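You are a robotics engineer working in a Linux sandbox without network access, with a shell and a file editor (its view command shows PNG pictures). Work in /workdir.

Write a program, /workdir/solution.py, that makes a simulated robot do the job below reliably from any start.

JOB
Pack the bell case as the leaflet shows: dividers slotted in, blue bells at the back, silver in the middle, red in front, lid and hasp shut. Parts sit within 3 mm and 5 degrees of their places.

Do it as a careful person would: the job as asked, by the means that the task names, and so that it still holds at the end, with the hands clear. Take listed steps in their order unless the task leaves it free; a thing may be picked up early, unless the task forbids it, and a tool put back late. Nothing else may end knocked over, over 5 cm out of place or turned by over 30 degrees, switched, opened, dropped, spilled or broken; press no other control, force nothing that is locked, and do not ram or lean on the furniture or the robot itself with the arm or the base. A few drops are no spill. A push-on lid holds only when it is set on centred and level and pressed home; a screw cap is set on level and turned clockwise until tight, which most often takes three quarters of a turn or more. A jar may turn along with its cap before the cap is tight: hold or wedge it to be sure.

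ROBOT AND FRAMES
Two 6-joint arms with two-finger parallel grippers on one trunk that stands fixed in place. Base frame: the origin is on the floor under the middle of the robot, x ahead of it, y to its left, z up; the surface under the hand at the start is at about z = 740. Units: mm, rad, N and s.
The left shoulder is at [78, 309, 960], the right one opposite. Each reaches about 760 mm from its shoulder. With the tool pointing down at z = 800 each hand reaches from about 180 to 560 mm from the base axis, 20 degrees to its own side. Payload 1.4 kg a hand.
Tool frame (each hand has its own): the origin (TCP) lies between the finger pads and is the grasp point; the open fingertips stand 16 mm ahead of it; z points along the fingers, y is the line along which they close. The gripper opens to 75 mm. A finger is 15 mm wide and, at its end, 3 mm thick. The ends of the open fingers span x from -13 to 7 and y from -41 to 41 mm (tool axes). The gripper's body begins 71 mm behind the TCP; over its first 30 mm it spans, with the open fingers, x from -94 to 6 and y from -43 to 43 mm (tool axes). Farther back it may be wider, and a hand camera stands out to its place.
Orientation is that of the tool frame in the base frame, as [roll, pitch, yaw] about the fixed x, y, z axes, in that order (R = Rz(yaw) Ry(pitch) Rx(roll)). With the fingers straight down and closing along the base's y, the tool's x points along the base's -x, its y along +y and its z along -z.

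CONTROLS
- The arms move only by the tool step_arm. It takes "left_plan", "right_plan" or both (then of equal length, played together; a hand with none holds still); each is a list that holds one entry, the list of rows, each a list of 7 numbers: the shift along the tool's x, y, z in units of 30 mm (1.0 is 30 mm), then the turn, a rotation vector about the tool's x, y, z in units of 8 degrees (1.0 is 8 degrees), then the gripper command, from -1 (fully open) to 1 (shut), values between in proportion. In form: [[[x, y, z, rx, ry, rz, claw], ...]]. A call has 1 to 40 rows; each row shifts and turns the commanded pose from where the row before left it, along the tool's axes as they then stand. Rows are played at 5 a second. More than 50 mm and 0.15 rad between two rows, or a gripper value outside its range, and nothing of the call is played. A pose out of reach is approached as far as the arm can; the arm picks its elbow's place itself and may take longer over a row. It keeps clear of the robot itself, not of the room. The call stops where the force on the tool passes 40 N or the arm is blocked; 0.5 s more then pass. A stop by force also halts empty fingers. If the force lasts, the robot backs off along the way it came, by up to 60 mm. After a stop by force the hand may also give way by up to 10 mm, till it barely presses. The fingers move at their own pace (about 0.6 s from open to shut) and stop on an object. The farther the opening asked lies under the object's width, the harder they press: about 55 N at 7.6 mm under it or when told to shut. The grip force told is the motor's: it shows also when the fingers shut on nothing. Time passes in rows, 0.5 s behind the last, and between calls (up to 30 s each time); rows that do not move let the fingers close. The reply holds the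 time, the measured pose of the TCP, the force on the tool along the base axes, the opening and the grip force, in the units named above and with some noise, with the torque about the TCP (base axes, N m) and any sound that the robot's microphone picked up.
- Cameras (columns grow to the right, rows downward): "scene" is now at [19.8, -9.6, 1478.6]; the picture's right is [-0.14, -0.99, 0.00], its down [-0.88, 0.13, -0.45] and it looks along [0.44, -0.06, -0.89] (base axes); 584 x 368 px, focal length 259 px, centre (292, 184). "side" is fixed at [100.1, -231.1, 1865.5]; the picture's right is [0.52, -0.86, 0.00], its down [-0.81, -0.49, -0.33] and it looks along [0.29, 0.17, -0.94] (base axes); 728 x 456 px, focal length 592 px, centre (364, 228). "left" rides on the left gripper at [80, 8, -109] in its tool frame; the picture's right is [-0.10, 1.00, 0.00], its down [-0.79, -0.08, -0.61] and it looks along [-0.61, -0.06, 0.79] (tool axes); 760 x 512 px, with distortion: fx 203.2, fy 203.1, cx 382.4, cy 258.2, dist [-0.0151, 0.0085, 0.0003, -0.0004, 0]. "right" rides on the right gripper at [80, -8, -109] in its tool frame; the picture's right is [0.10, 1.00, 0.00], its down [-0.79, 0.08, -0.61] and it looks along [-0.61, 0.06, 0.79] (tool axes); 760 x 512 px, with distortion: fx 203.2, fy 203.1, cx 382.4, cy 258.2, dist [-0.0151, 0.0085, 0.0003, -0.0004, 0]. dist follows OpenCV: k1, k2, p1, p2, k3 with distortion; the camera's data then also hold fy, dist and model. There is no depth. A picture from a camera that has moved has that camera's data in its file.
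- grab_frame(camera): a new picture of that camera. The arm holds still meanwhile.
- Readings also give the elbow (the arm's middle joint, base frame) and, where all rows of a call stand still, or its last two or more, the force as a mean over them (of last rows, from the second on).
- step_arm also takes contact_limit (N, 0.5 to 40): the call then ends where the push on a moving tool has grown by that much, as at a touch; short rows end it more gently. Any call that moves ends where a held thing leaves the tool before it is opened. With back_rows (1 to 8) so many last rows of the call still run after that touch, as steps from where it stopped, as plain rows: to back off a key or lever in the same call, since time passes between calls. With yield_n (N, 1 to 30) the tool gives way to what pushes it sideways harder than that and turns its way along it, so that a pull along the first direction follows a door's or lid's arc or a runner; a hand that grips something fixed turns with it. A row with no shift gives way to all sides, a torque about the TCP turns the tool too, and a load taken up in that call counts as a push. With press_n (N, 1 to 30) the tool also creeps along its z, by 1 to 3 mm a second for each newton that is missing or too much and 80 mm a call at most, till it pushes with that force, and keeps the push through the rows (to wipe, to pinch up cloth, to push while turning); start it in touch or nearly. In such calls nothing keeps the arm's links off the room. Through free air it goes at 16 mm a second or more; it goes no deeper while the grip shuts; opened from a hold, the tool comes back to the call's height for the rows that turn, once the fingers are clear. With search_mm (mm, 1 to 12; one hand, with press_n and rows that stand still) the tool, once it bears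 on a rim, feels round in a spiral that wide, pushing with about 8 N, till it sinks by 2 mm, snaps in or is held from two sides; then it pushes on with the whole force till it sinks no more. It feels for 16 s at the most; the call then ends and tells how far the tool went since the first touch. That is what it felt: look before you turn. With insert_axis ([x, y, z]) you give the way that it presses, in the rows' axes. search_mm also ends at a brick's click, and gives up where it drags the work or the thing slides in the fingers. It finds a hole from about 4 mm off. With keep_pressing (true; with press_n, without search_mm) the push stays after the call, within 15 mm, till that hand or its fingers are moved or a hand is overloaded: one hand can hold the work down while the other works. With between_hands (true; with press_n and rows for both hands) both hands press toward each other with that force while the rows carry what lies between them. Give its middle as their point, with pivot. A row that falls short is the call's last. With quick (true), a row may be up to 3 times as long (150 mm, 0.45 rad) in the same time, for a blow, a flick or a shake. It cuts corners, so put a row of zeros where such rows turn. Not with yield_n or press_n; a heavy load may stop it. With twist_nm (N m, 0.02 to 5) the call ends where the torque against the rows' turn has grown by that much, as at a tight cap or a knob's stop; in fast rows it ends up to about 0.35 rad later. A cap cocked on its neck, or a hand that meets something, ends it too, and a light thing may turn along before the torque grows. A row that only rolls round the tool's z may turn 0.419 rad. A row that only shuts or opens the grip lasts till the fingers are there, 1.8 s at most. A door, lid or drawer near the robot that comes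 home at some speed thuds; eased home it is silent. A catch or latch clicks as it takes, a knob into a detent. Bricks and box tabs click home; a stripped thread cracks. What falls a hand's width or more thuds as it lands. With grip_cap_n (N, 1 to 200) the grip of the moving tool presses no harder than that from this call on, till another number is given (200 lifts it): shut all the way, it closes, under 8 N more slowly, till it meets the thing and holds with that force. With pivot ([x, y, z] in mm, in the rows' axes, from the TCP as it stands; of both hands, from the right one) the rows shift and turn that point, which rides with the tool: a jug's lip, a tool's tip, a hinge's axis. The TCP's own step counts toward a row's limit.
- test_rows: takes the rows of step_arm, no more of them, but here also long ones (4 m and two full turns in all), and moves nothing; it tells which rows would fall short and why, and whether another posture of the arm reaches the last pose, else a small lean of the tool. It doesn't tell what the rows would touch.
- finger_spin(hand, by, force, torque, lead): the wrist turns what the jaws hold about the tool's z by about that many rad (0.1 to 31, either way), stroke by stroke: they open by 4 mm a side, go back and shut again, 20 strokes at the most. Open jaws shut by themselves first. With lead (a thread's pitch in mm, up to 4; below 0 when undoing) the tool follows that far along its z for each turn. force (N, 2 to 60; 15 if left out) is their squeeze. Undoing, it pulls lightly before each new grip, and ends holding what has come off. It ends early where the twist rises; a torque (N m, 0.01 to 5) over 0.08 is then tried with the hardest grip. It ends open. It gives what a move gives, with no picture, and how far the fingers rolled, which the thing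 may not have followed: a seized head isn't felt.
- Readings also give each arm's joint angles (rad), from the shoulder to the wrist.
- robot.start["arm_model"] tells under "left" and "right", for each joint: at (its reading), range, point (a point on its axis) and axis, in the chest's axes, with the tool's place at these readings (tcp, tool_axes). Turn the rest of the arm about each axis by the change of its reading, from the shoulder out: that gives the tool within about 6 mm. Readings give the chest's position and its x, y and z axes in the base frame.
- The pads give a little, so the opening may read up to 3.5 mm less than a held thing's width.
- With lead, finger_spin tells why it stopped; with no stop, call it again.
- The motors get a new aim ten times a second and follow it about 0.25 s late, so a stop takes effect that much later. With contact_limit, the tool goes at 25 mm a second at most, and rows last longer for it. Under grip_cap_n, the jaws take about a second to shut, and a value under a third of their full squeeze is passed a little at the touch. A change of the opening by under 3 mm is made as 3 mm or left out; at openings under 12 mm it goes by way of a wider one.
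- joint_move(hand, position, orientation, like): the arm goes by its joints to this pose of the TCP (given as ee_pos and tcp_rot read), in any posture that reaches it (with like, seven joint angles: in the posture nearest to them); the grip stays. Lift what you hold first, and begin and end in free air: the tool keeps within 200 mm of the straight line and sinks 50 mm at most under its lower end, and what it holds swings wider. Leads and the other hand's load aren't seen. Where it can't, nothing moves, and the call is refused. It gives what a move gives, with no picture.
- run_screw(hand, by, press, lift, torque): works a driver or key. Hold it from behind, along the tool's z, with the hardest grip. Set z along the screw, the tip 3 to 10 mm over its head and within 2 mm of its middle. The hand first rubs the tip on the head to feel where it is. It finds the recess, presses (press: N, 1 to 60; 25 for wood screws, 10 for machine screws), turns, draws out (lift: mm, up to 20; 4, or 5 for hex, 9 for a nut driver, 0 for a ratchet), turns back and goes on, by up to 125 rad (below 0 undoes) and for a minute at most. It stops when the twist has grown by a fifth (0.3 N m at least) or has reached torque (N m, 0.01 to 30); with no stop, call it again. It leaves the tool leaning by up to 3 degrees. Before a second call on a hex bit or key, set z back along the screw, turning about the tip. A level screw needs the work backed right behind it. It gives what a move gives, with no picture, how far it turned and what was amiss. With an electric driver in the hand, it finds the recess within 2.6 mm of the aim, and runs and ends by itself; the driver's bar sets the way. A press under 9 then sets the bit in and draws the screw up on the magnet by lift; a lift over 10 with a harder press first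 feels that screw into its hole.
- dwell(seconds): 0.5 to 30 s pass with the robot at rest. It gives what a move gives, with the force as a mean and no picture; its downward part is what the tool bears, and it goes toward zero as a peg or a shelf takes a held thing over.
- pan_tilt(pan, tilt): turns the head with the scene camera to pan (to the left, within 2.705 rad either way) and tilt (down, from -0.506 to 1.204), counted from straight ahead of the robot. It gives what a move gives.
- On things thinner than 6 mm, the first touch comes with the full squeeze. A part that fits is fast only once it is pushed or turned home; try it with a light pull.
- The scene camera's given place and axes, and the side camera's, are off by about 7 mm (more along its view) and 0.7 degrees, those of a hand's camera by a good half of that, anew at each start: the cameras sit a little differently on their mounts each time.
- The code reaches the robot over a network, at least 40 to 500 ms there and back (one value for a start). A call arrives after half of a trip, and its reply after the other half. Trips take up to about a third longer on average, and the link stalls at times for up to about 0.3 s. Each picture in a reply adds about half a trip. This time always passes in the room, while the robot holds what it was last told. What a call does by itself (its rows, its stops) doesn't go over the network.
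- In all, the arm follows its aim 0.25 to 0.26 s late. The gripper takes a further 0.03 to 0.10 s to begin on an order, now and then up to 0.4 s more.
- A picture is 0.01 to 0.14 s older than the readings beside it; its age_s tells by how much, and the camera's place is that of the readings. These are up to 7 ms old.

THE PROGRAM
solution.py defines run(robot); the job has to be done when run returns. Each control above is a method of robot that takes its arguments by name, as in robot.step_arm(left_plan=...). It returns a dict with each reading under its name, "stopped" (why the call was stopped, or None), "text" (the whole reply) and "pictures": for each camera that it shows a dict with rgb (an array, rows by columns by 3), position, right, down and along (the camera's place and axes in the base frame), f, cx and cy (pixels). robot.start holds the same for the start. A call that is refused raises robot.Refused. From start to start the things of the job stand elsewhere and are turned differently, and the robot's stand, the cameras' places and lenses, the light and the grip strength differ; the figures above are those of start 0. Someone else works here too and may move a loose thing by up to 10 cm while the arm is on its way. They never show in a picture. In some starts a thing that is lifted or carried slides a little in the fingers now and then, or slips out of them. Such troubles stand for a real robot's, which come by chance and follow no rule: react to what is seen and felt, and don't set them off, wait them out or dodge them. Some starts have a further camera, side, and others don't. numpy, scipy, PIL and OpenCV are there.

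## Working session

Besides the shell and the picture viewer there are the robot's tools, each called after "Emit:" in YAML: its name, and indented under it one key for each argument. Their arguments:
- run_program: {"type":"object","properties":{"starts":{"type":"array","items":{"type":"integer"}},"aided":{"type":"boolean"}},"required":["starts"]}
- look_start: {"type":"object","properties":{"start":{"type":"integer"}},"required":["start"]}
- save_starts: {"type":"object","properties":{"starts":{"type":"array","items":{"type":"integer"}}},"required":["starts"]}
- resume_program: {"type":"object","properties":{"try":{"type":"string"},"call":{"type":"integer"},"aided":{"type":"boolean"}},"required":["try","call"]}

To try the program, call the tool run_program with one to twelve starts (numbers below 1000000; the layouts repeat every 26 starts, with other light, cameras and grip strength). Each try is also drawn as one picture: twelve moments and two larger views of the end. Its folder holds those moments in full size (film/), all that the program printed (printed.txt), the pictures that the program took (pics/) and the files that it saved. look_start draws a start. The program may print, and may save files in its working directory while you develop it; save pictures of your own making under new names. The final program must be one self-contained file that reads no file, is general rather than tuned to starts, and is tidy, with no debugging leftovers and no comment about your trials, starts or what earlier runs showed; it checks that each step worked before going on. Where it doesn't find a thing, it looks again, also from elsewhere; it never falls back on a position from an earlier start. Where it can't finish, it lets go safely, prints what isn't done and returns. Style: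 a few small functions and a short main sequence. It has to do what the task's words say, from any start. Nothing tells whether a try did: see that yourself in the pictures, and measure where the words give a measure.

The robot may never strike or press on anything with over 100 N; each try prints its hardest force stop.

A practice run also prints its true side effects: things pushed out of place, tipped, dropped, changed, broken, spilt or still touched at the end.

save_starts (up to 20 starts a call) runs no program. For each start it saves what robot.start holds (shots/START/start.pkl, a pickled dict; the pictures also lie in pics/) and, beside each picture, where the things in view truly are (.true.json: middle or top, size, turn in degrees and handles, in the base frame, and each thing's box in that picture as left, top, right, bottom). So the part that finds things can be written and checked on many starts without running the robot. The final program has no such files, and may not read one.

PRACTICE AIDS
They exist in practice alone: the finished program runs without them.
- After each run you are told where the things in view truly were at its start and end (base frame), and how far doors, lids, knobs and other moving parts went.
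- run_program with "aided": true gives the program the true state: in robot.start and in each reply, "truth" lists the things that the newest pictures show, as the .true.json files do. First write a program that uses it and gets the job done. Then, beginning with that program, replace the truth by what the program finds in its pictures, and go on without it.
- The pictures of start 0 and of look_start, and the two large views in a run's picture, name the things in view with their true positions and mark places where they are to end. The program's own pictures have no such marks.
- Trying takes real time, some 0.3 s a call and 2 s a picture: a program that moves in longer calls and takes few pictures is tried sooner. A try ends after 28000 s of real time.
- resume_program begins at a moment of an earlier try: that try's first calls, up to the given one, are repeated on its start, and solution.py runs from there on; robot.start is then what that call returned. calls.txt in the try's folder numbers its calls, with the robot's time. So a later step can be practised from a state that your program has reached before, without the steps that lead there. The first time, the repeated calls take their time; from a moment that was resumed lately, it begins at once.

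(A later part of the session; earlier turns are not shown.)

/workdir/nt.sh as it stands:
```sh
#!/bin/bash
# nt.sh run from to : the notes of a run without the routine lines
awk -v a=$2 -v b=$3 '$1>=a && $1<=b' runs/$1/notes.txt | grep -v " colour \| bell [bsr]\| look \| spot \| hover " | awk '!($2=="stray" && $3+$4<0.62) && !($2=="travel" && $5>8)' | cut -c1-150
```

```bash
cd /workdir && ./nt.sh 028_start3 290 470; grep -h -A1 " confirm " runs/028*/notes.txt | grep -v '^--' | paste - - | sed 's/  */ /g' | cut -c1-170 | awk '{print}' | head -70
```

```text
290 TRUTH [('s', 100, [395, -85, 758])]
292 measure bell 0.10 [-0.9 -2.7 -1.8  6.4  4.2  0.0]
292 measure bell 0.26 [-3.2 -0.8  1.3  7.5  1.0  0.0]
292 measure bell 0.23 [-0.5  1.0 -2.0  1.8  3.4  0.0]
292 measure bell 0.07 [-0.1 -0.6 -0.2  3.6  2.0  0.0]
292 measure bell 0.23 [ 1.5  0.8  0.6  2.8 -4.4  0.0]
292 measure bell 0.01 [ 0.3 -0.1  0.1 -0.0 -0.2  0.0]
292 measure bell 0.00 [0.0 0.0 0.0 0.0 0.0 0.0]
292 measure bell 0.19 [ 3.4 -0.4 -3.1 -1.0 10.4  0.0]
292 measure bell 0.35 [0.1 0.3 0.4 2.8 5.1 0.0]
292 stray 0.30 0.35 [367.6 -35.3 758.7] 105.12
292 measure bell 0.11 [-0.6 -0.2  0.5 -1.4  1.2  0.0]
292 measure bell 0.08 [ 0.1 -4.3  0.5 -2.9  2.4  0.0]
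292 measure bell 0.58 [-5.5 -3.5 10.4  9.9  1.3  0.0]
292 stray 0.28 0.58 [390.0 -84.2 762.5] 101.11
292 measure bell 0.20 [ 1.8 -3.3 -0.4 -4.0 -2.2  0.0]
294 measure bell 0.43 [ 4.9  0.2  5.0 -4.7 -1.8  0.0]
296 measure bell 0.36 [ 2.8 -1.0  2.2 -0.2 -0.7  0.0]
298 measure bell 0.44 [-0.0  2.3 -2.1 -0.3  0.0  0.0]
298 confirm silver [43.4 35.6 43.9] [393.7 -84.2 753.9] 98.73 True
299    is True ('s', 100, [395, -85, 758]) 4.35
299 stand right -2.73 0 135 70 0
299 stand right 8.34 0 95 70 5
301 measure red 0.37 [-0.5 -0.1  0.0  0.0  0.0  0.0]
303 measure red 0.40 [ 0.2  1.2 -3.4  0.0  0.0  0.0]
307 grip 11.20 [ 0.4  0.0 -0.6  0.1  0.2  0.2]
308 aside 13.99 32 [  60.0 -240.0    0.0]
308 travel right 3 5.55 14.10
318 measure bell 0.53 [ 3.2 -0.0 -4.3 -0.0 -0.2  0.0]
318 stray 0.57 0.53 [ 444.6 -383.0  777.7] 0.20
318 measure bell 0.34 [-3.0  0.1 -0.8  0.2  4.8  0.0]
318 stray 0.40 0.34 [ 430.6 -383.0  785.2] 16.76
318 measure bell 0.23 [-1.5 -3.8  2.3 -6.9  2.8  0.0]
318 measure bell 0.16 [-0.8 -1.3  0.3 -4.3 -1.9  0.0]
318 measure bell 0.19 [-0.3  0.3  1.1  1.4  3.5  0.0]
318 measure bell 0.20 [ 2.5  1.9 -0.1  1.0  3.1  0.0]
318 measure bell 0.27 [-1.7 -1.9  1.3  1.2 -6.5  0.0]
318 measure bell 0.30 [ 6.1 -2.1  6.1  0.1  7.5  0.0]
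318 measure bell 0.21 [-2.6  3.9  1.3  5.0  3.1  0.0]
318 measure bell 0.20 [ 1.7  0.1 -1.4  4.7  4.0  0.0]
318 measure bell 0.24 [-5.1  4.3 -0.9 -3.9 -3.4  0.0]
318 measure bell 0.20 [ 2.3  0.0 -0.5  6.3 10.4  0.0]
322 measure bell 0.53 [ 0.9  0.6 -2.4  0.3  0.5  0.0]
326 measure bell 0.41 [-0.7  0.1 -0.0 -0.0  0.0  0.0]
330 measure bell 0.53 [ 0.8 -0.7 -0.1 -0.5 -0.1  0.0]
330 confirm red [53.2 41.0 52.8] [ 445.6 -383.0  775.3] 0.37 True
331    is True ('r', 0, [446, -384, 782]) 1.05
331 stand right 0.70 -12 105 70 0
333 measure silver 0.38 [ 2.7 -2.1 -1.5 -0.2  0.7  0.0]
335 measure silver 0.35 [ 1.0 -0.2 -1.4  0.0  0.5  0.0]
336 TROUBLE stopped in row 14 (right hand): the arm was blocked (forearm on something outside); the commanded pose is now the measured one
339 travel right 1 -9.39 -11.39
342 stand right -2.82 0 95 70 0
342 stand right 6.92 0 95 70 5
344 measure silver 0.35 [-1.2 -0.9  0.0  0.0  0.0  0.0]
346 measure silver 0.47 [-0.5  0.8  0.0  0.0  0.0  0.0]
352 grip 11.10 [ 0.8  0.0  0.8 -0.2  1.6  0.1]
353 aside 13.96 24 [  60.0 -150.0    0.0]
363 measure bell 0.36 [-0.5 -0.3  0.5 -0.3  0.3  0.0]
363 stray 0.46 0.36 [ 446.0 -290.4  782.5] 0.41
363 measure bell 0.26 [ 2.6 -0.0 -3.7  1.2 -0.7  0.0]
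363 stray 0.36 0.26 [ 439.0 -290.1  781.2] 11.32
363 measure bell 0.04 [-0.0  0.5 -0.3 -0.3 -0.7  0.0]
363 measure bell 0.09 [-3.9  2.1  0.4  1.4 -0.2  0.0]
363 measure bell 0.24 [ 0.6 -1.8 -1.8 -0.5 -1.8  0.0]
363 measure bell 0.11 [ 3.8  0.3  0.7 -3.9 -2.3  0.0]
363 measure bell 0.27 [ 3.0 -4.1  0.4 -1.6  3.1  0.0]
363 measure bell 0.22 [ 2.0 -3.1  1.5  6.0 13.8  0.0]
363 measure bell 0.17 [ 3.9 -2.7 -1.6 -1.5  9.2  0.0]
363 measure bell 0.40 [-0.8 -0.4  1.8 -1.6 -2.6  0.0]
363 stray 0.27 0.40 [ 336.8 -269.7  759.3] 97.37
363 measure bell 0.20 [ 3.3 -3.4 -3.0 -5.9 11.4  0.0]
363 measure bell 0.19 [ 1.5 -1.9 -0.9  2.2  6.4  0.0]
367 measure bell 0.29 [-0.9 -0.6  0.2  1.6 -1.3  0.0]
371 measure bell 0.33 [ 0.8  0.0 -0.1 -1.8  1.0  0.0]
375 measure bell 0.39 [ 0.1  0.9 -0.2  0.3  0.4  0.0]
375 confirm silver [28.9 32.6 38.9] [ 446.0 -290.1  782.3] 0.47 True
376    is True ('s', 0, [447, -288, 782]) 2.34
376 stand right 6.92 0 95 70 0
378 measure silver 0.45 [-3.1  1.8 -0.0  0.3 -0.3  0.0]
380 measure silver 0.48 [-1.9 -0.4  0.7  0.0 -0.0  0.0]
387 grip 11.10 [ 1.4  1.0 -0.9 -0.2 -0.2 -0.3]
388 aside 12.09 95 [ -89.8 -311.4   20.2]
398 measure bell 0.01 [-0.3  0.4 -0.1  0.5  0.3  0.0]
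398 measure bell 0.15 [-1.3 -1.6  0.1  1.8  9.3  0.0]
398 measure bell 0.13 [-0.7  1.8 -0.0 -1.8 -1.0  0.0]
398 measure bell 0.13 [-1.3  2.3 -1.3 -3.7 -0.8  0.0]
398 measure bell 0.12 [  0.4   2.9  -0.5 -10.4  -1.1   0.0]
398 measure bell 0.10 [ 0.2  0.0 -0.2 -1.2  1.6  0.0]
398 measure bell 0.14 [  7.0  -9.1   0.6 -14.5  -2.3   0.0]
398 measure bell 0.15 [-0.2  0.0 -0.3  2.6 -1.6  0.0]
398 measure bell 0.12 [-4.1 -0.6  1.6 -0.1  5.4  0.0]
398 measure bell 0.32 [-1.3 -0.2  1.2 -0.8  3.6  0.0]
398 stray 0.37 0.32 [ 395.0 -478.3  754.0] 103.63
398 measure bell 0.30 [-2.6 -1.2  0.6 -1.0  1.4  0.0]
398 stray 0.33 0.30 [ 396.2 -279.2  755.3] 101.38
398 measure bell 0.21 [-3.9 -2.3 -1.9 -1.5  3.4  0.0]
398 measure bell 0.00 [0.0 0.0 0.0 0.0 0.0 0.0]
398 measure bell 0.22 [-1.7 -0.2 -0.0  2.0  1.5  0.0]
398 measure bell 0.21 [ 1.2 -0.4 -2.5  2.4 -1.5  0.0]
398 measure bell 0.30 [ 3.7  3.2  0.4  6.3 -0.1  0.0]
398 measure bell 0.17 [ 1.2  1.4  0.5  0.3 -0.4  0.0]
398 measure bell 0.00 [0.0 0.0 0.0 0.0 0.0 0.0]
400 measure bell 0.14 [  1.5  -7.4  -0.5 -11.0  -2.3   0.0]
400 confirm silver [13.8] [ 391.7 -485.0  752.6] 101.05 True
401    is False ('s', 100, [299, -407, 752]) 121.18
403 measure bell 0.22 [-4.8 -3.0  0.7 -6.6 -3.6  0.0]
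405 measure bell 0.18 [ 2.6 -2.6 -1.5 -3.9  2.0  0.0]
405 confirm silver [21.9 17.5] [ 398.0 -273.8  757.4] 99.59 False
406    is False ('s', 0, [447, -288, 782]) 56.65
408 measure bell 0.14 [-1.4  0.9  0.3 -1.2  6.7  0.0]
408 measure bell 0.07 [-3.2  4.5  0.5 -2.1  4.2  0.0]
408 measure bell 0.14 [ 3.3 -0.3  1.5 -2.6  9.2  0.0]
408 measure bell 0.18 [ 1.3 -0.7 -1.2  4.7 -0.3  0.0]
408 measure bell 0.20 [-2.0 -0.2 -2.3 -0.3  1.5  0.0]
408 measure bell 0.26 [-5.7  1.1 -0.1  0.5 -1.7  0.0]
408 stray 0.36 0.26 [ 287.9 -445.9  758.5] 98.28
408 measure bell 0.29 [ 6.4 -0.8  1.8 -1.9  2.5  0.0]
408 stray 0.34 0.29 [ 295.9 -412.2  746.3] 102.49
408 measure bell 0.22 [-0.1  1.5  0.1  3.3  6.1  0.0]
410 measure bell 0.28 [ 0.5 -5.7  2.1  4.5 -1.9  0.0]
412 measure bell 0.28 [ 0.1  8.6 -2.1  3.9 -1.5  0.0]
414 measure bell 0.31 [-0.5 -0.4  2.9 -0.9  0.5  0.0]
414 confirm silver [28.2 27.8 30.7] [ 293.6 -408.9  745.5] 99.57 True
415    is False ('s', 100, [299, -407, 752]) 8.68
417 measure bell 0.12 [-0.8 -4.2 -1.1 14.9 -4.0  0.0]
417 measure bell 0.15 [ 0.5  0.3  0.2 -1.7 -0.6  0.0]
417 measure bell 0.33 [-0.5  1.0  1.3 -4.3 -0.2  0.0]
417 stray 0.36 0.33 [ 370.0 -226.5  792.7] 12.58
417 measure bell 0.30 [-3.5 -2.5  2.5 -0.4  3.5  0.0]
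417 stray 0.33 0.30 [ 419.0 -370.1  788.6] 15.55
417 measure bell 0.00 [-7.2  9.7 -0.0  7.3 -4.9  0.0]
417 measure bell 0.21 [ 1.3  1.8  1.1  3.3 -0.2  0.0]
417 measure bell 0.17 [ 1.3 -0.8 -0.5  0.5 -4.5  0.0]
417 measure bell 0.24 [-2.4 -3.8  3.0  3.8  0.9  0.0]
417 measure bell 0.00 [0.0 0.0 0.0 0.0 0.0 0.0]
417 measure bell 0.33 [ 1.0 -2.5  1.2  2.9  9.2  0.0]
417 stray 0.30 0.33 [ 370.3 -253.3  757.7] 109.19
417 measure bell 0.17 [-0.7 -0.0  1.0  0.2 -0.2  0.0]
417 measure bell 0.00 [0.0 0.0 0.0 0.0 0.0 0.0]
417 measure bell 0.45 [ -1.9  -8.9   2.5 -14.2   2.6   0.0]
417 stray 0.27 0.45 [ 357.9 -269.0  754.3] 102.24
417 measure bell 0.17 [-0.9  0.1 -0.6  1.4 -4.7  0.0]
417 measure bell 0.18 [-0.3  0.5 -0.4 -2.0  2.9  0.0]
419 measure bell 0.19 [ 2.4  3.8  0.4  7.8 -1.1  0.0]
419 confirm silver [19.0] [ 357.6 -272.9  752.1] 101.36 True
420    is False ('r', 0, [387, -215, 788]) 74.13
422 measure bell 0.36 [-1.0  7.4  1.0 13.4 -0.8  0.0]
424 measure bell 0.29 [-4.2  1.6 -1.8 -1.0 -6.1  0.0]
426 measure bell 0.33 [-3.2 -0.9 -0.4 -0.1 -3.2  0.0]
426 confirm red [36.3 28.8 33.4] [ 378.6 -218.0  792.5] 8.04 False
427    is False ('r', 0, [387, -215, 788]) 10.00
429 measure bell 0.08 [-0.6  1.4 -0.8 -2.5  3.8  0.0]
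429 confirm red [8.1] [ 418.5 -371.7  788.0] 19.53 True
430    is False ('r', 0, [447, -381, 782]) 30.53
432 measure bell 0.21 [ 3.0 -2.4 -2.7  5.2  5.2  0.0]
432 measure bell 0.29 [-0.8  0.2 -1.1  5.1 -2.4  0.0]
432 measure bell 0.30 [-4.3 -2.7 -5.9 -5.3 11.7  0.0]
432 measure bell 0.26 [ 0.9 -0.9 -1.4  3.0 -0.8  0.0]
432 measure bell 0.20 [ 2.3  0.5 -1.3  3.8  7.4  0.0]
432 measure bell 0.24 [-1.2 -0.6 -1.2 -2.2 -0.7  0.0]
432 measure bell 0.21 [ 0.8 -0.8 -0.9 -0.7 -3.3  0.0]
434 measure bell 0.31 [0.1 1.0 0.0 0.3 1.9 0.0]
434 measure bell 0.20 [ 1.1 -1.0 -3.0  0.2 -1.2  0.0]
434 measure bell 0.22 [ 1.2  0.3 -1.2  8.6  5.6  0.0]
434 measure bell 0.21 [ 3.6  2.5  0.5 -2.8 10.9  0.0]
434 measure bell 0.25 [ 0.5 -0.6 -0.4  2.9 -1.0  0.0]
434 measure bell 0.18 [ 4.9  0.2 -4.3  9.0  4.9  0.0]
436 measure bell 0.26 [-3.0  0.8  1.1 -2.8 -8.9  0.0]
436 measure bell 0.00 [-3.8 -6.2  0.2 -8.2  6.2  0.0]
436 measure bell 0.30 [-1.0  3.8  0.6  9.3  0.4  0.0]
436 stray 0.41 0.30 [427.8 -35.5 753.8] 100.23
436 measure bell 0.23 [-0.1 -1.8  1.1 -0.5 -1.9  0.0]
436 measure bell 0.31 [-0.5 -1.7 -0.3 -0.1  1.9  0.0]
436 stray 0.34 0.31 [444.5  -6.9 753.5] 101.87
436 measure bell 0.00 [0.0 0.0 0.0 0.0 0.0 0.0]
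436 measure bell 0.20 [ 0.1 -0.0  1.5 -0.5  0.1  0.0]
436 measure bell 0.20 [-0.2  1.3 -0.3 -4.3  7.9  0.0]
436 measure bell 0.18 [ 0.1  0.1  0.3  2.4 -0.1  0.0]
436 measure bell 0.16 [ 0.5 -3.6 -5.2 -6.2 -3.0  0.0]
438 measure bell 0.20 [-0.1  1.0  1.4 -1.5  5.0  0.0]
438 confirm silver [19.5] [428.7 -34.0 753.6] 105.30 True
439    is False ('b', 0, [466, 51, 790]) 99.70
441 measure bell 0.15 [-4.1  3.7 -0.5  5.4  2.1  0.0]
441 confirm silver [14.5] [444.1  -3.3 757.6] 103.91 True
442    is False ('b', 0, [462, 52, 790]) 66.53
444 measure bell 0.25 [-1.0 -0.1  1.0 -1.0  1.4  0.0]
444 measure bell 0.18 [ 0.8 -0.8 -0.6  2.5  3.1  0.0]
444 measure bell 0.22 [-0.9  0.4  1.5  1.4  0.8  0.0]
444 measure bell 0.18 [-0.7  5.9 -1.1 -3.9  7.7  0.0]
444 measure bell 0.19 [ 3.0  3.2 -3.1 -3.3 -6.8  0.0]
446 measure bell 0.15 [  1.2   3.0  -0.5 -12.7  -1.9   0.0]
446 measure bell 0.29 [-6.9  0.9  0.2 -4.0 12.1  0.0]
446 measure bell 0.10 [-0.2  2.9 -0.4 -1.3  6.5  0.0]
446 measure bell 0.20 [ 0.3  0.7  0.9  1.6 -1.7  0.0]
446 measure bell 0.29 [ 3.3 -2.1 -0.1  2.8 11.5  0.0]
446 measure bell 0.44 [-0.3 -1.2  2.6 -1.3  2.8  0.0]
446 stray 0.32 0.44 [434.8 144.2 803.4] 102.84
446 measure bell 0.00 [0.0 0.0 0.0 0.0 0.0 0.0]
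446 measure bell 0.00 [0.0 0.0 0.0 0.0 0.0 0.0]
448 measure bell 0.20 [-4.2 -1.8 -2.0  2.4 -2.1  0.0]
448 confirm blue [20.0] [436.7 145.0 807.9] 100.74 True
449    is False ('b', 0, [482, 107, 790]) 61.79
451 measure bell 0.19 [-2.4  1.9 -1.0 -5.3  9.1  0.0]
451 measure bell 0.23 [ 0.5 -1.4 -0.4  0.6 -1.8  0.0]
451 measure bell 0.00 [ 4.5  5.8 -0.9 -1.6 -1.1  0.0]
451 measure bell 0.29 [-0.1 -2.4 -0.2 10.3  3.2  0.0]
451 measure bell 0.31 [-0.5  1.7 -1.7  0.6  9.0  0.0]
451 stray 0.31 0.31 [503.7 101.2 804.4] 109.04
451 measure bell 0.36 [-4.3  4.2 -4.1 -1.2 -3.2  0.0]
451 stray 0.30 0.36 [605.6 -28.2 757.8] 96.82
451 measure bell 0.25 [-2.7  2.9 -2.4 -6.7 -3.5  0.0]
451 measure bell 0.19 [-1.5 -1.7  0.6 -1.4  6.5  0.0]
451 measure bell 0.26 [-4.3 -0.6 -0.8  0.9 -7.8  0.0]
451 measure bell 0.22 [ 0.1  1.4  7.6 -1.3  7.7  0.0]
451 measure bell 0.17 [-0.4  2.2  1.4 -1.7  5.4  0.0]
453 measure bell 0.14 [ 3.6 -2.9 -7.5 -5.2 -7.3  0.0]
453 confirm silver [14.3] [602.5 -20.3 755.1] 89.48 True
454    is False ('b', 0, [462, 52, 790]) 161.86
457 measure bell 0.35 [ -7.8  -2.7  -4.2 -16.7  -0.8   0.0]
457 stray 0.30 0.35 [348.2  68.2 786.3] 16.75
457 measure bell 0.27 [ -4.7  -6.0  -1.7 -14.7   4.2   0.0]
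457 measure bell 0.07 [ 0.5 -0.1 -0.2  0.3  0.3  0.0]
457 measure bell 0.13 [ 1.4  0.0 -0.2 -1.4  1.5  0.0]
459 measure bell 0.27 [ -5.1  10.9   4.6   6.8 -12.0   0.0]
461 measure bell 0.15 [ 0.1 -0.1  0.1  0.7 -1.8  0.0]
463 measure bell 0.22 [-0.7  1.2  0.0 -0.2 -0.3  0.0]
463 confirm silver [27.1 14.7 21.6] [342.5  81.1 787.2] 17.39 True
464    is False ('b', 0, [462, 52, 790]) 123.06
466 measure bell 0.54 [ 8.3 -3.2  1.9 -1.0 -1.4  0.0]
466 stray 0.26 0.54 [502.0 165.4 792.4] 1.76
466 measure bell 0.38 [ 1.8  0.7  1.5 -6.2  1.7  0.0]
466 stray 0.25 0.38 [529.6 180.5 794.9] 15.00
466 measure bell 0.37 [ 0.4 -1.2  1.5 -3.7 13.3  0.0]
466 stray 0.37 0.37 [496.6  92.4 802.9] 113.25
466 measure bell 0.28 [0.8 0.3 3.1 3.2 3.8 0.0]
466 stray 0.34 0.28 [435.6  34.3 802.3] 103.79
466 measure bell 0.00 [ 1.3  4.9  2.4 -1.7  3.4  0.0]
466 measure bell 0.28 [ 5.5 -0.9 -0.9  2.0  6.1  0.0]
466 measure bell 0.39 [-2.1  0.6 -4.5 -4.9  7.6  0.0]
466 stray 0.29 0.39 [499.9 132.4 806.5] 107.59
466 measure bell 0.00 [ 3.8 -7.1 -2.2 -0.2  0.9  0.0]
470 measure bell 0.58 [ 0.1 -2.6 -0.8  2.9  0.5  0.0]
 47 confirm blue [41.4 56.9 54.0] [381.5 -81.1 791.8] 0.51 True	 48 is True ('b', 0, [382, -83, 788]) 1.95
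112 confirm blue [44.1 40.1 41.8] [ 259.4 -363.5 749.0] 97.02 True	113 is True ('b', 100, [264, -367, 753]) 7.06
141 confirm blue [45.8 34.4 34.7] [ 296.4 -414.1 749.2] 100.05 True	142 is True ('b', 100, [301, -418, 753]) 7.13
165 confirm blue [48.5 45.0 46.8] [ 290.1 -347.9 781.7] 1.34 True	166 is True ('b', 0, [296, -351, 782]) 6.67
236 confirm blue [54.2 61.9 62.8] [ 463.5 -144.7 786.6] 0.58 True	237 is True ('b', 0, [462, -143, 788]) 2.31
298 confirm silver [43.4 35.6 43.9] [393.7 -84.2 753.9] 98.73 True	299 is True ('s', 100, [395, -85, 758]) 4.35
330 confirm red [53.2 41.0 52.8] [ 445.6 -383.0 775.3] 0.37 True	331 is True ('r', 0, [446, -384, 782]) 1.05
375 confirm silver [28.9 32.6 38.9] [ 446.0 -290.1 782.3] 0.47 True	376 is True ('s', 0, [447, -288, 782]) 2.34
400 confirm silver [13.8] [ 391.7 -485.0 752.6] 101.05 True	401 is False ('s', 100, [299, -407, 752]) 121.18
405 confirm silver [21.9 17.5] [ 398.0 -273.8 757.4] 99.59 False	406 is False ('s', 0, [447, -288, 782]) 56.65
414 confirm silver [28.2 27.8 30.7] [ 293.6 -408.9 745.5] 99.57 True	415 is False ('s', 100, [299, -407, 752]) 8.68
419 confirm silver [19.0] [ 357.6 -272.9 752.1] 101.36 True	420 is False ('r', 0, [387, -215, 788]) 74.13
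426 confirm red [36.3 28.8 33.4] [ 378.6 -218.0 792.5] 8.04 False	427 is False ('r', 0, [387, -215, 788]) 10.00
429 confirm red [8.1] [ 418.5 -371.7 788.0] 19.53 True	430 is False ('r', 0, [447, -381, 782]) 30.53
438 confirm silver [19.5] [428.7 -34.0 753.6] 105.30 True	439 is False ('b', 0, [466, 51, 790]) 99.70
441 confirm silver [14.5] [444.1 -3.3 757.6] 103.91 True	442 is False ('b', 0, [462, 52, 790]) 66.53
448 confirm blue [20.0] [436.7 145.0 807.9] 100.74 True	449 is False ('b', 0, [482, 107, 790]) 61.79
453 confirm silver [14.3] [602.5 -20.3 755.1] 89.48 True	454 is False ('b', 0, [462, 52, 790]) 161.86
463 confirm silver [27.1 14.7 21.6] [342.5 81.1 787.2] 17.39 True	464 is False ('b', 0, [462, 52, 790]) 123.06
476 confirm blue [58.3 56.2 69.6] [504.2 163.7 789.5] 0.54 False	477 is False ('b', 0, [503, 162, 790]) 2.10
485 confirm red [36.7 28.5 29.7] [495.2 98.9 805.2] 109.34 True	486 is False ('b', 0, [482, 107, 790]) 21.68
496 confirm red [27.2 27.3 33.7] [498.4 129.9 807.4] 96.30 True	497 is False ('b', 0, [482, 107, 790]) 33.15
505 confirm silver [22.3 19.4 21.4] [372.2 333.9 748.7] 96.36 True	506 is False ('b', 0, [503, 162, 790]) 219.89
512 confirm silver [29.3 28.4 27.9] [374.9 354.1 756.7] 89.18 True	513 is False ('b', 0, [503, 162, 790]) 233.31
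519 confirm silver [26.4 24.8 28.7] [319.3 441.8 750.7] 80.48 True	520 is False ('b', 0, [507, 161, 790]) 340.03
530 confirm silver [28.6 25.6 23.6] [499.3 430.5 759.0] 92.39 True	531 is False ('b', 0, [503, 162, 790]) 270.34
539 confirm silver [25.6 18.5 24.0] [299.6 470.2 779.0] 8.23 True	540 is False ('b', 0, [507, 161, 790]) 372.49
546 confirm silver [25.9 24.7 26.4] [345.0 461.1 753.6] 81.94 True	547 is False ('b', 0, [507, 161, 790]) 342.97
553 confirm silver [24.5 20.4 28.5] [357.1 430.1 755.3] 100.61 True	554 is False ('b', 0, [503, 162, 790]) 307.17
562 confirm silver [20.2 19.8 21.0] [523.3 414.3 751.4] 112.76 True	563 is False ('b', 0, [503, 162, 790]) 256.07
579 confirm silver [22.8 19.4 23.2] [ 402.2 -273.7 759.2] 103.07 False	580 is False ('s', 0, [449, -288, 782]) 54.02
588 confirm silver [31.6 22.3 19.5] [ 292.6 -449.4 757.6] 88.62 True	589 is False ('s', 100, [302, -408, 752]) 42.86
597 confirm red [44.1 51.8 48.8] [ 306.1 -151.4 788.8] 1.41 False	598 is False ('r', 0, [310, -151, 788]) 3.97
604 confirm red [27.6 28.0 28.1] [ 369.7 -223.6 791.3] 22.25 False	605 is False ('r', 0, [389, -216, 788]) 21.00
607 confirm silver [18.8] [ 376.7 -258.0 757.7] 115.79 True	608 is False ('r', 0, [389, -216, 788]) 53.20
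616 confirm silver [18.3] [431.3 -35.5 751.9] 104.89 True	617 is False ('b', 0, [467, 51, 790]) 101.07
631 confirm blue [22.9 18.1 22.0] [442.9 144.1 809.6] 100.98 True	632 is False ('b', 0, [482, 107, 790]) 57.38
640 confirm red [30.2 28.5 28.5] [485.2 52.5 805.1] 105.70 True	641 is False ('b', 0, [462, 52, 790]) 27.69
643 confirm red [0.0] [565.9 141.9 754.6] 100.78 True	644 is False ('b', 0, [503, 162, 790]) 74.90
649 confirm silver [15.0] [350.8 71.0 782.6] 30.63 True	650 is False ('b', 0, [462, 52, 790]) 113.02
656 confirm silver [28.7 13.0 27.7] [341.3 77.2 787.3] 16.35 True	657 is False ('b', 0, [462, 52, 790]) 123.33
669 confirm red [23.0 36.5 37.3] [482.4 39.7 800.7] 108.22 True	670 is False ('b', 0, [462, 52, 790]) 26.11
678 confirm silver [26.3 19.5 20.9] [376.0 331.1 752.7] 97.36 True	679 is False ('b', 0, [503, 162, 790]) 214.77
685 confirm silver [36.8 30.6 30.3] [317.4 443.6 755.0] 87.86 True	686 is False ('b', 0, [508, 161, 790]) 342.67
688 confirm silver [19.5] [441.2 419.3 753.1] 109.69 True	689 is False ('b', 0, [503, 162, 790]) 267.15
697 confirm silver [25.4 20.5 28.2] [465.2 427.8 754.5] 91.00 True	698 is False ('b', 0, [503, 162, 790]) 270.84
706 confirm silver [23.5 26.6 19.2] [350.2 465.1 754.1] 81.25 True	707 is False ('b', 0, [508, 161, 790]) 344.51
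713 confirm silver [23.4 25.0 28.0] [300.9 466.5 782.0] 8.56 True	714 is False ('b', 0, [508, 161, 790]) 369.17
720 confirm silver [25.5 21.4 26.9] [414.8 349.4 752.1] 93.96 True	721 is False ('b', 0, [503, 162, 790]) 210.60
729 confirm silver [24.9 30.5 38.2] [516.4 412.1 752.2] 129.48 False	730 is False ('b', 0, [503, 162, 790]) 253.27
741 confirm silver [14.2] [ 383.9 -485.3 750.8] 101.33 True	742 is False ('s', 100, [302, -409, 752]) 111.96
752 confirm red [26.7 21.7 26.2] [ 365.7 -225.3 790.7] 27.82 False	753 is False ('r', 0, [389, -217, 788]) 24.90
759 confirm silver [21.5 22.9 21.3] [ 374.4 -252.8 752.8] 124.91 False	760 is False ('r', 0, [389, -217, 788]) 52.34
768 confirm silver [20.6 8.3] [ 393.4 -284.0 783.1] 17.67 True	769 is False ('s', 0, [449, -289, 782]) 55.79
773 confirm silver [16.5] [427.8 -37.7 750.4] 102.35 True	774 is False ('b', 0, [466, 50, 790]) 103.56
776 confirm silver [17.0] [445.2 -11.6 756.0] 107.84 True	777 is False ('b', 0, [462, 52, 790]) 74.03
781 confirm silver [17.5] [453.4 -15.7 763.7] 93.95 True	782 is False ('b', 0, [462, 52, 790]) 73.12
796 confirm blue [24.1 16.7 19.0] [440.6 143.1 810.4] 104.05 True	797 is False ('b', 0, [482, 107, 790]) 58.56
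801 confirm red [0.0] [566.1 130.1 753.0] 110.69 True	802 is False ('b', 0, [503, 162, 790]) 79.82
808 confirm red [27.3 22.4 26.3] [490.5 45.6 800.0] 112.85 True	809 is False ('b', 0, [462, 52, 790]) 30.87
817 confirm blue [30.5 35.6 21.4] [498.1 95.0 800.9] 106.35 True	818 is False ('b', 0, [482, 107, 790]) 22.87
823 confirm silver [16.6] [337.8 69.4 784.1] 28.56 True	824 is False ('b', 0, [462, 52, 790]) 125.56
826 confirm silver [16.1] [356.6 74.7 795.5] 12.01 True	827 is False ('b', 0, [462, 52, 790]) 107.97
837 confirm red [24.3 0.0] [533.6 34.8 750.1] 102.88 True	838 is False ('b', 0, [462, 52, 790]) 83.79
848 confirm red [35.9 34.3 32.8] [500.5 94.9 803.7] 105.91 True	849 is False ('b', 0, [482, 107, 790]) 26.00
859 confirm red [39.6 36.3 31.4] [478.6 42.7 805.5] 109.04 True	860 is False ('b', 0, [462, 52, 790]) 24.56
868 confirm silver [24.6 22.9 23.7] [367.7 337.1 755.3] 88.90 True	869 is False ('b', 0, [503, 162, 790]) 223.98
875 confirm silver [32.9 30.0 31.3] [316.2 445.0 756.8] 88.81 True	876 is False ('b', 0, [507, 160, 790]) 344.60
882 confirm silver [31.2 29.5 31.7] [374.7 363.9 753.5] 93.42 True	883 is False ('b', 0, [503, 162, 790]) 241.99
891 confirm silver [31.2 25.6 22.4] [471.3 420.5 752.5] 102.60 True	892 is False ('b', 0, [503, 162, 790]) 263.07
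```

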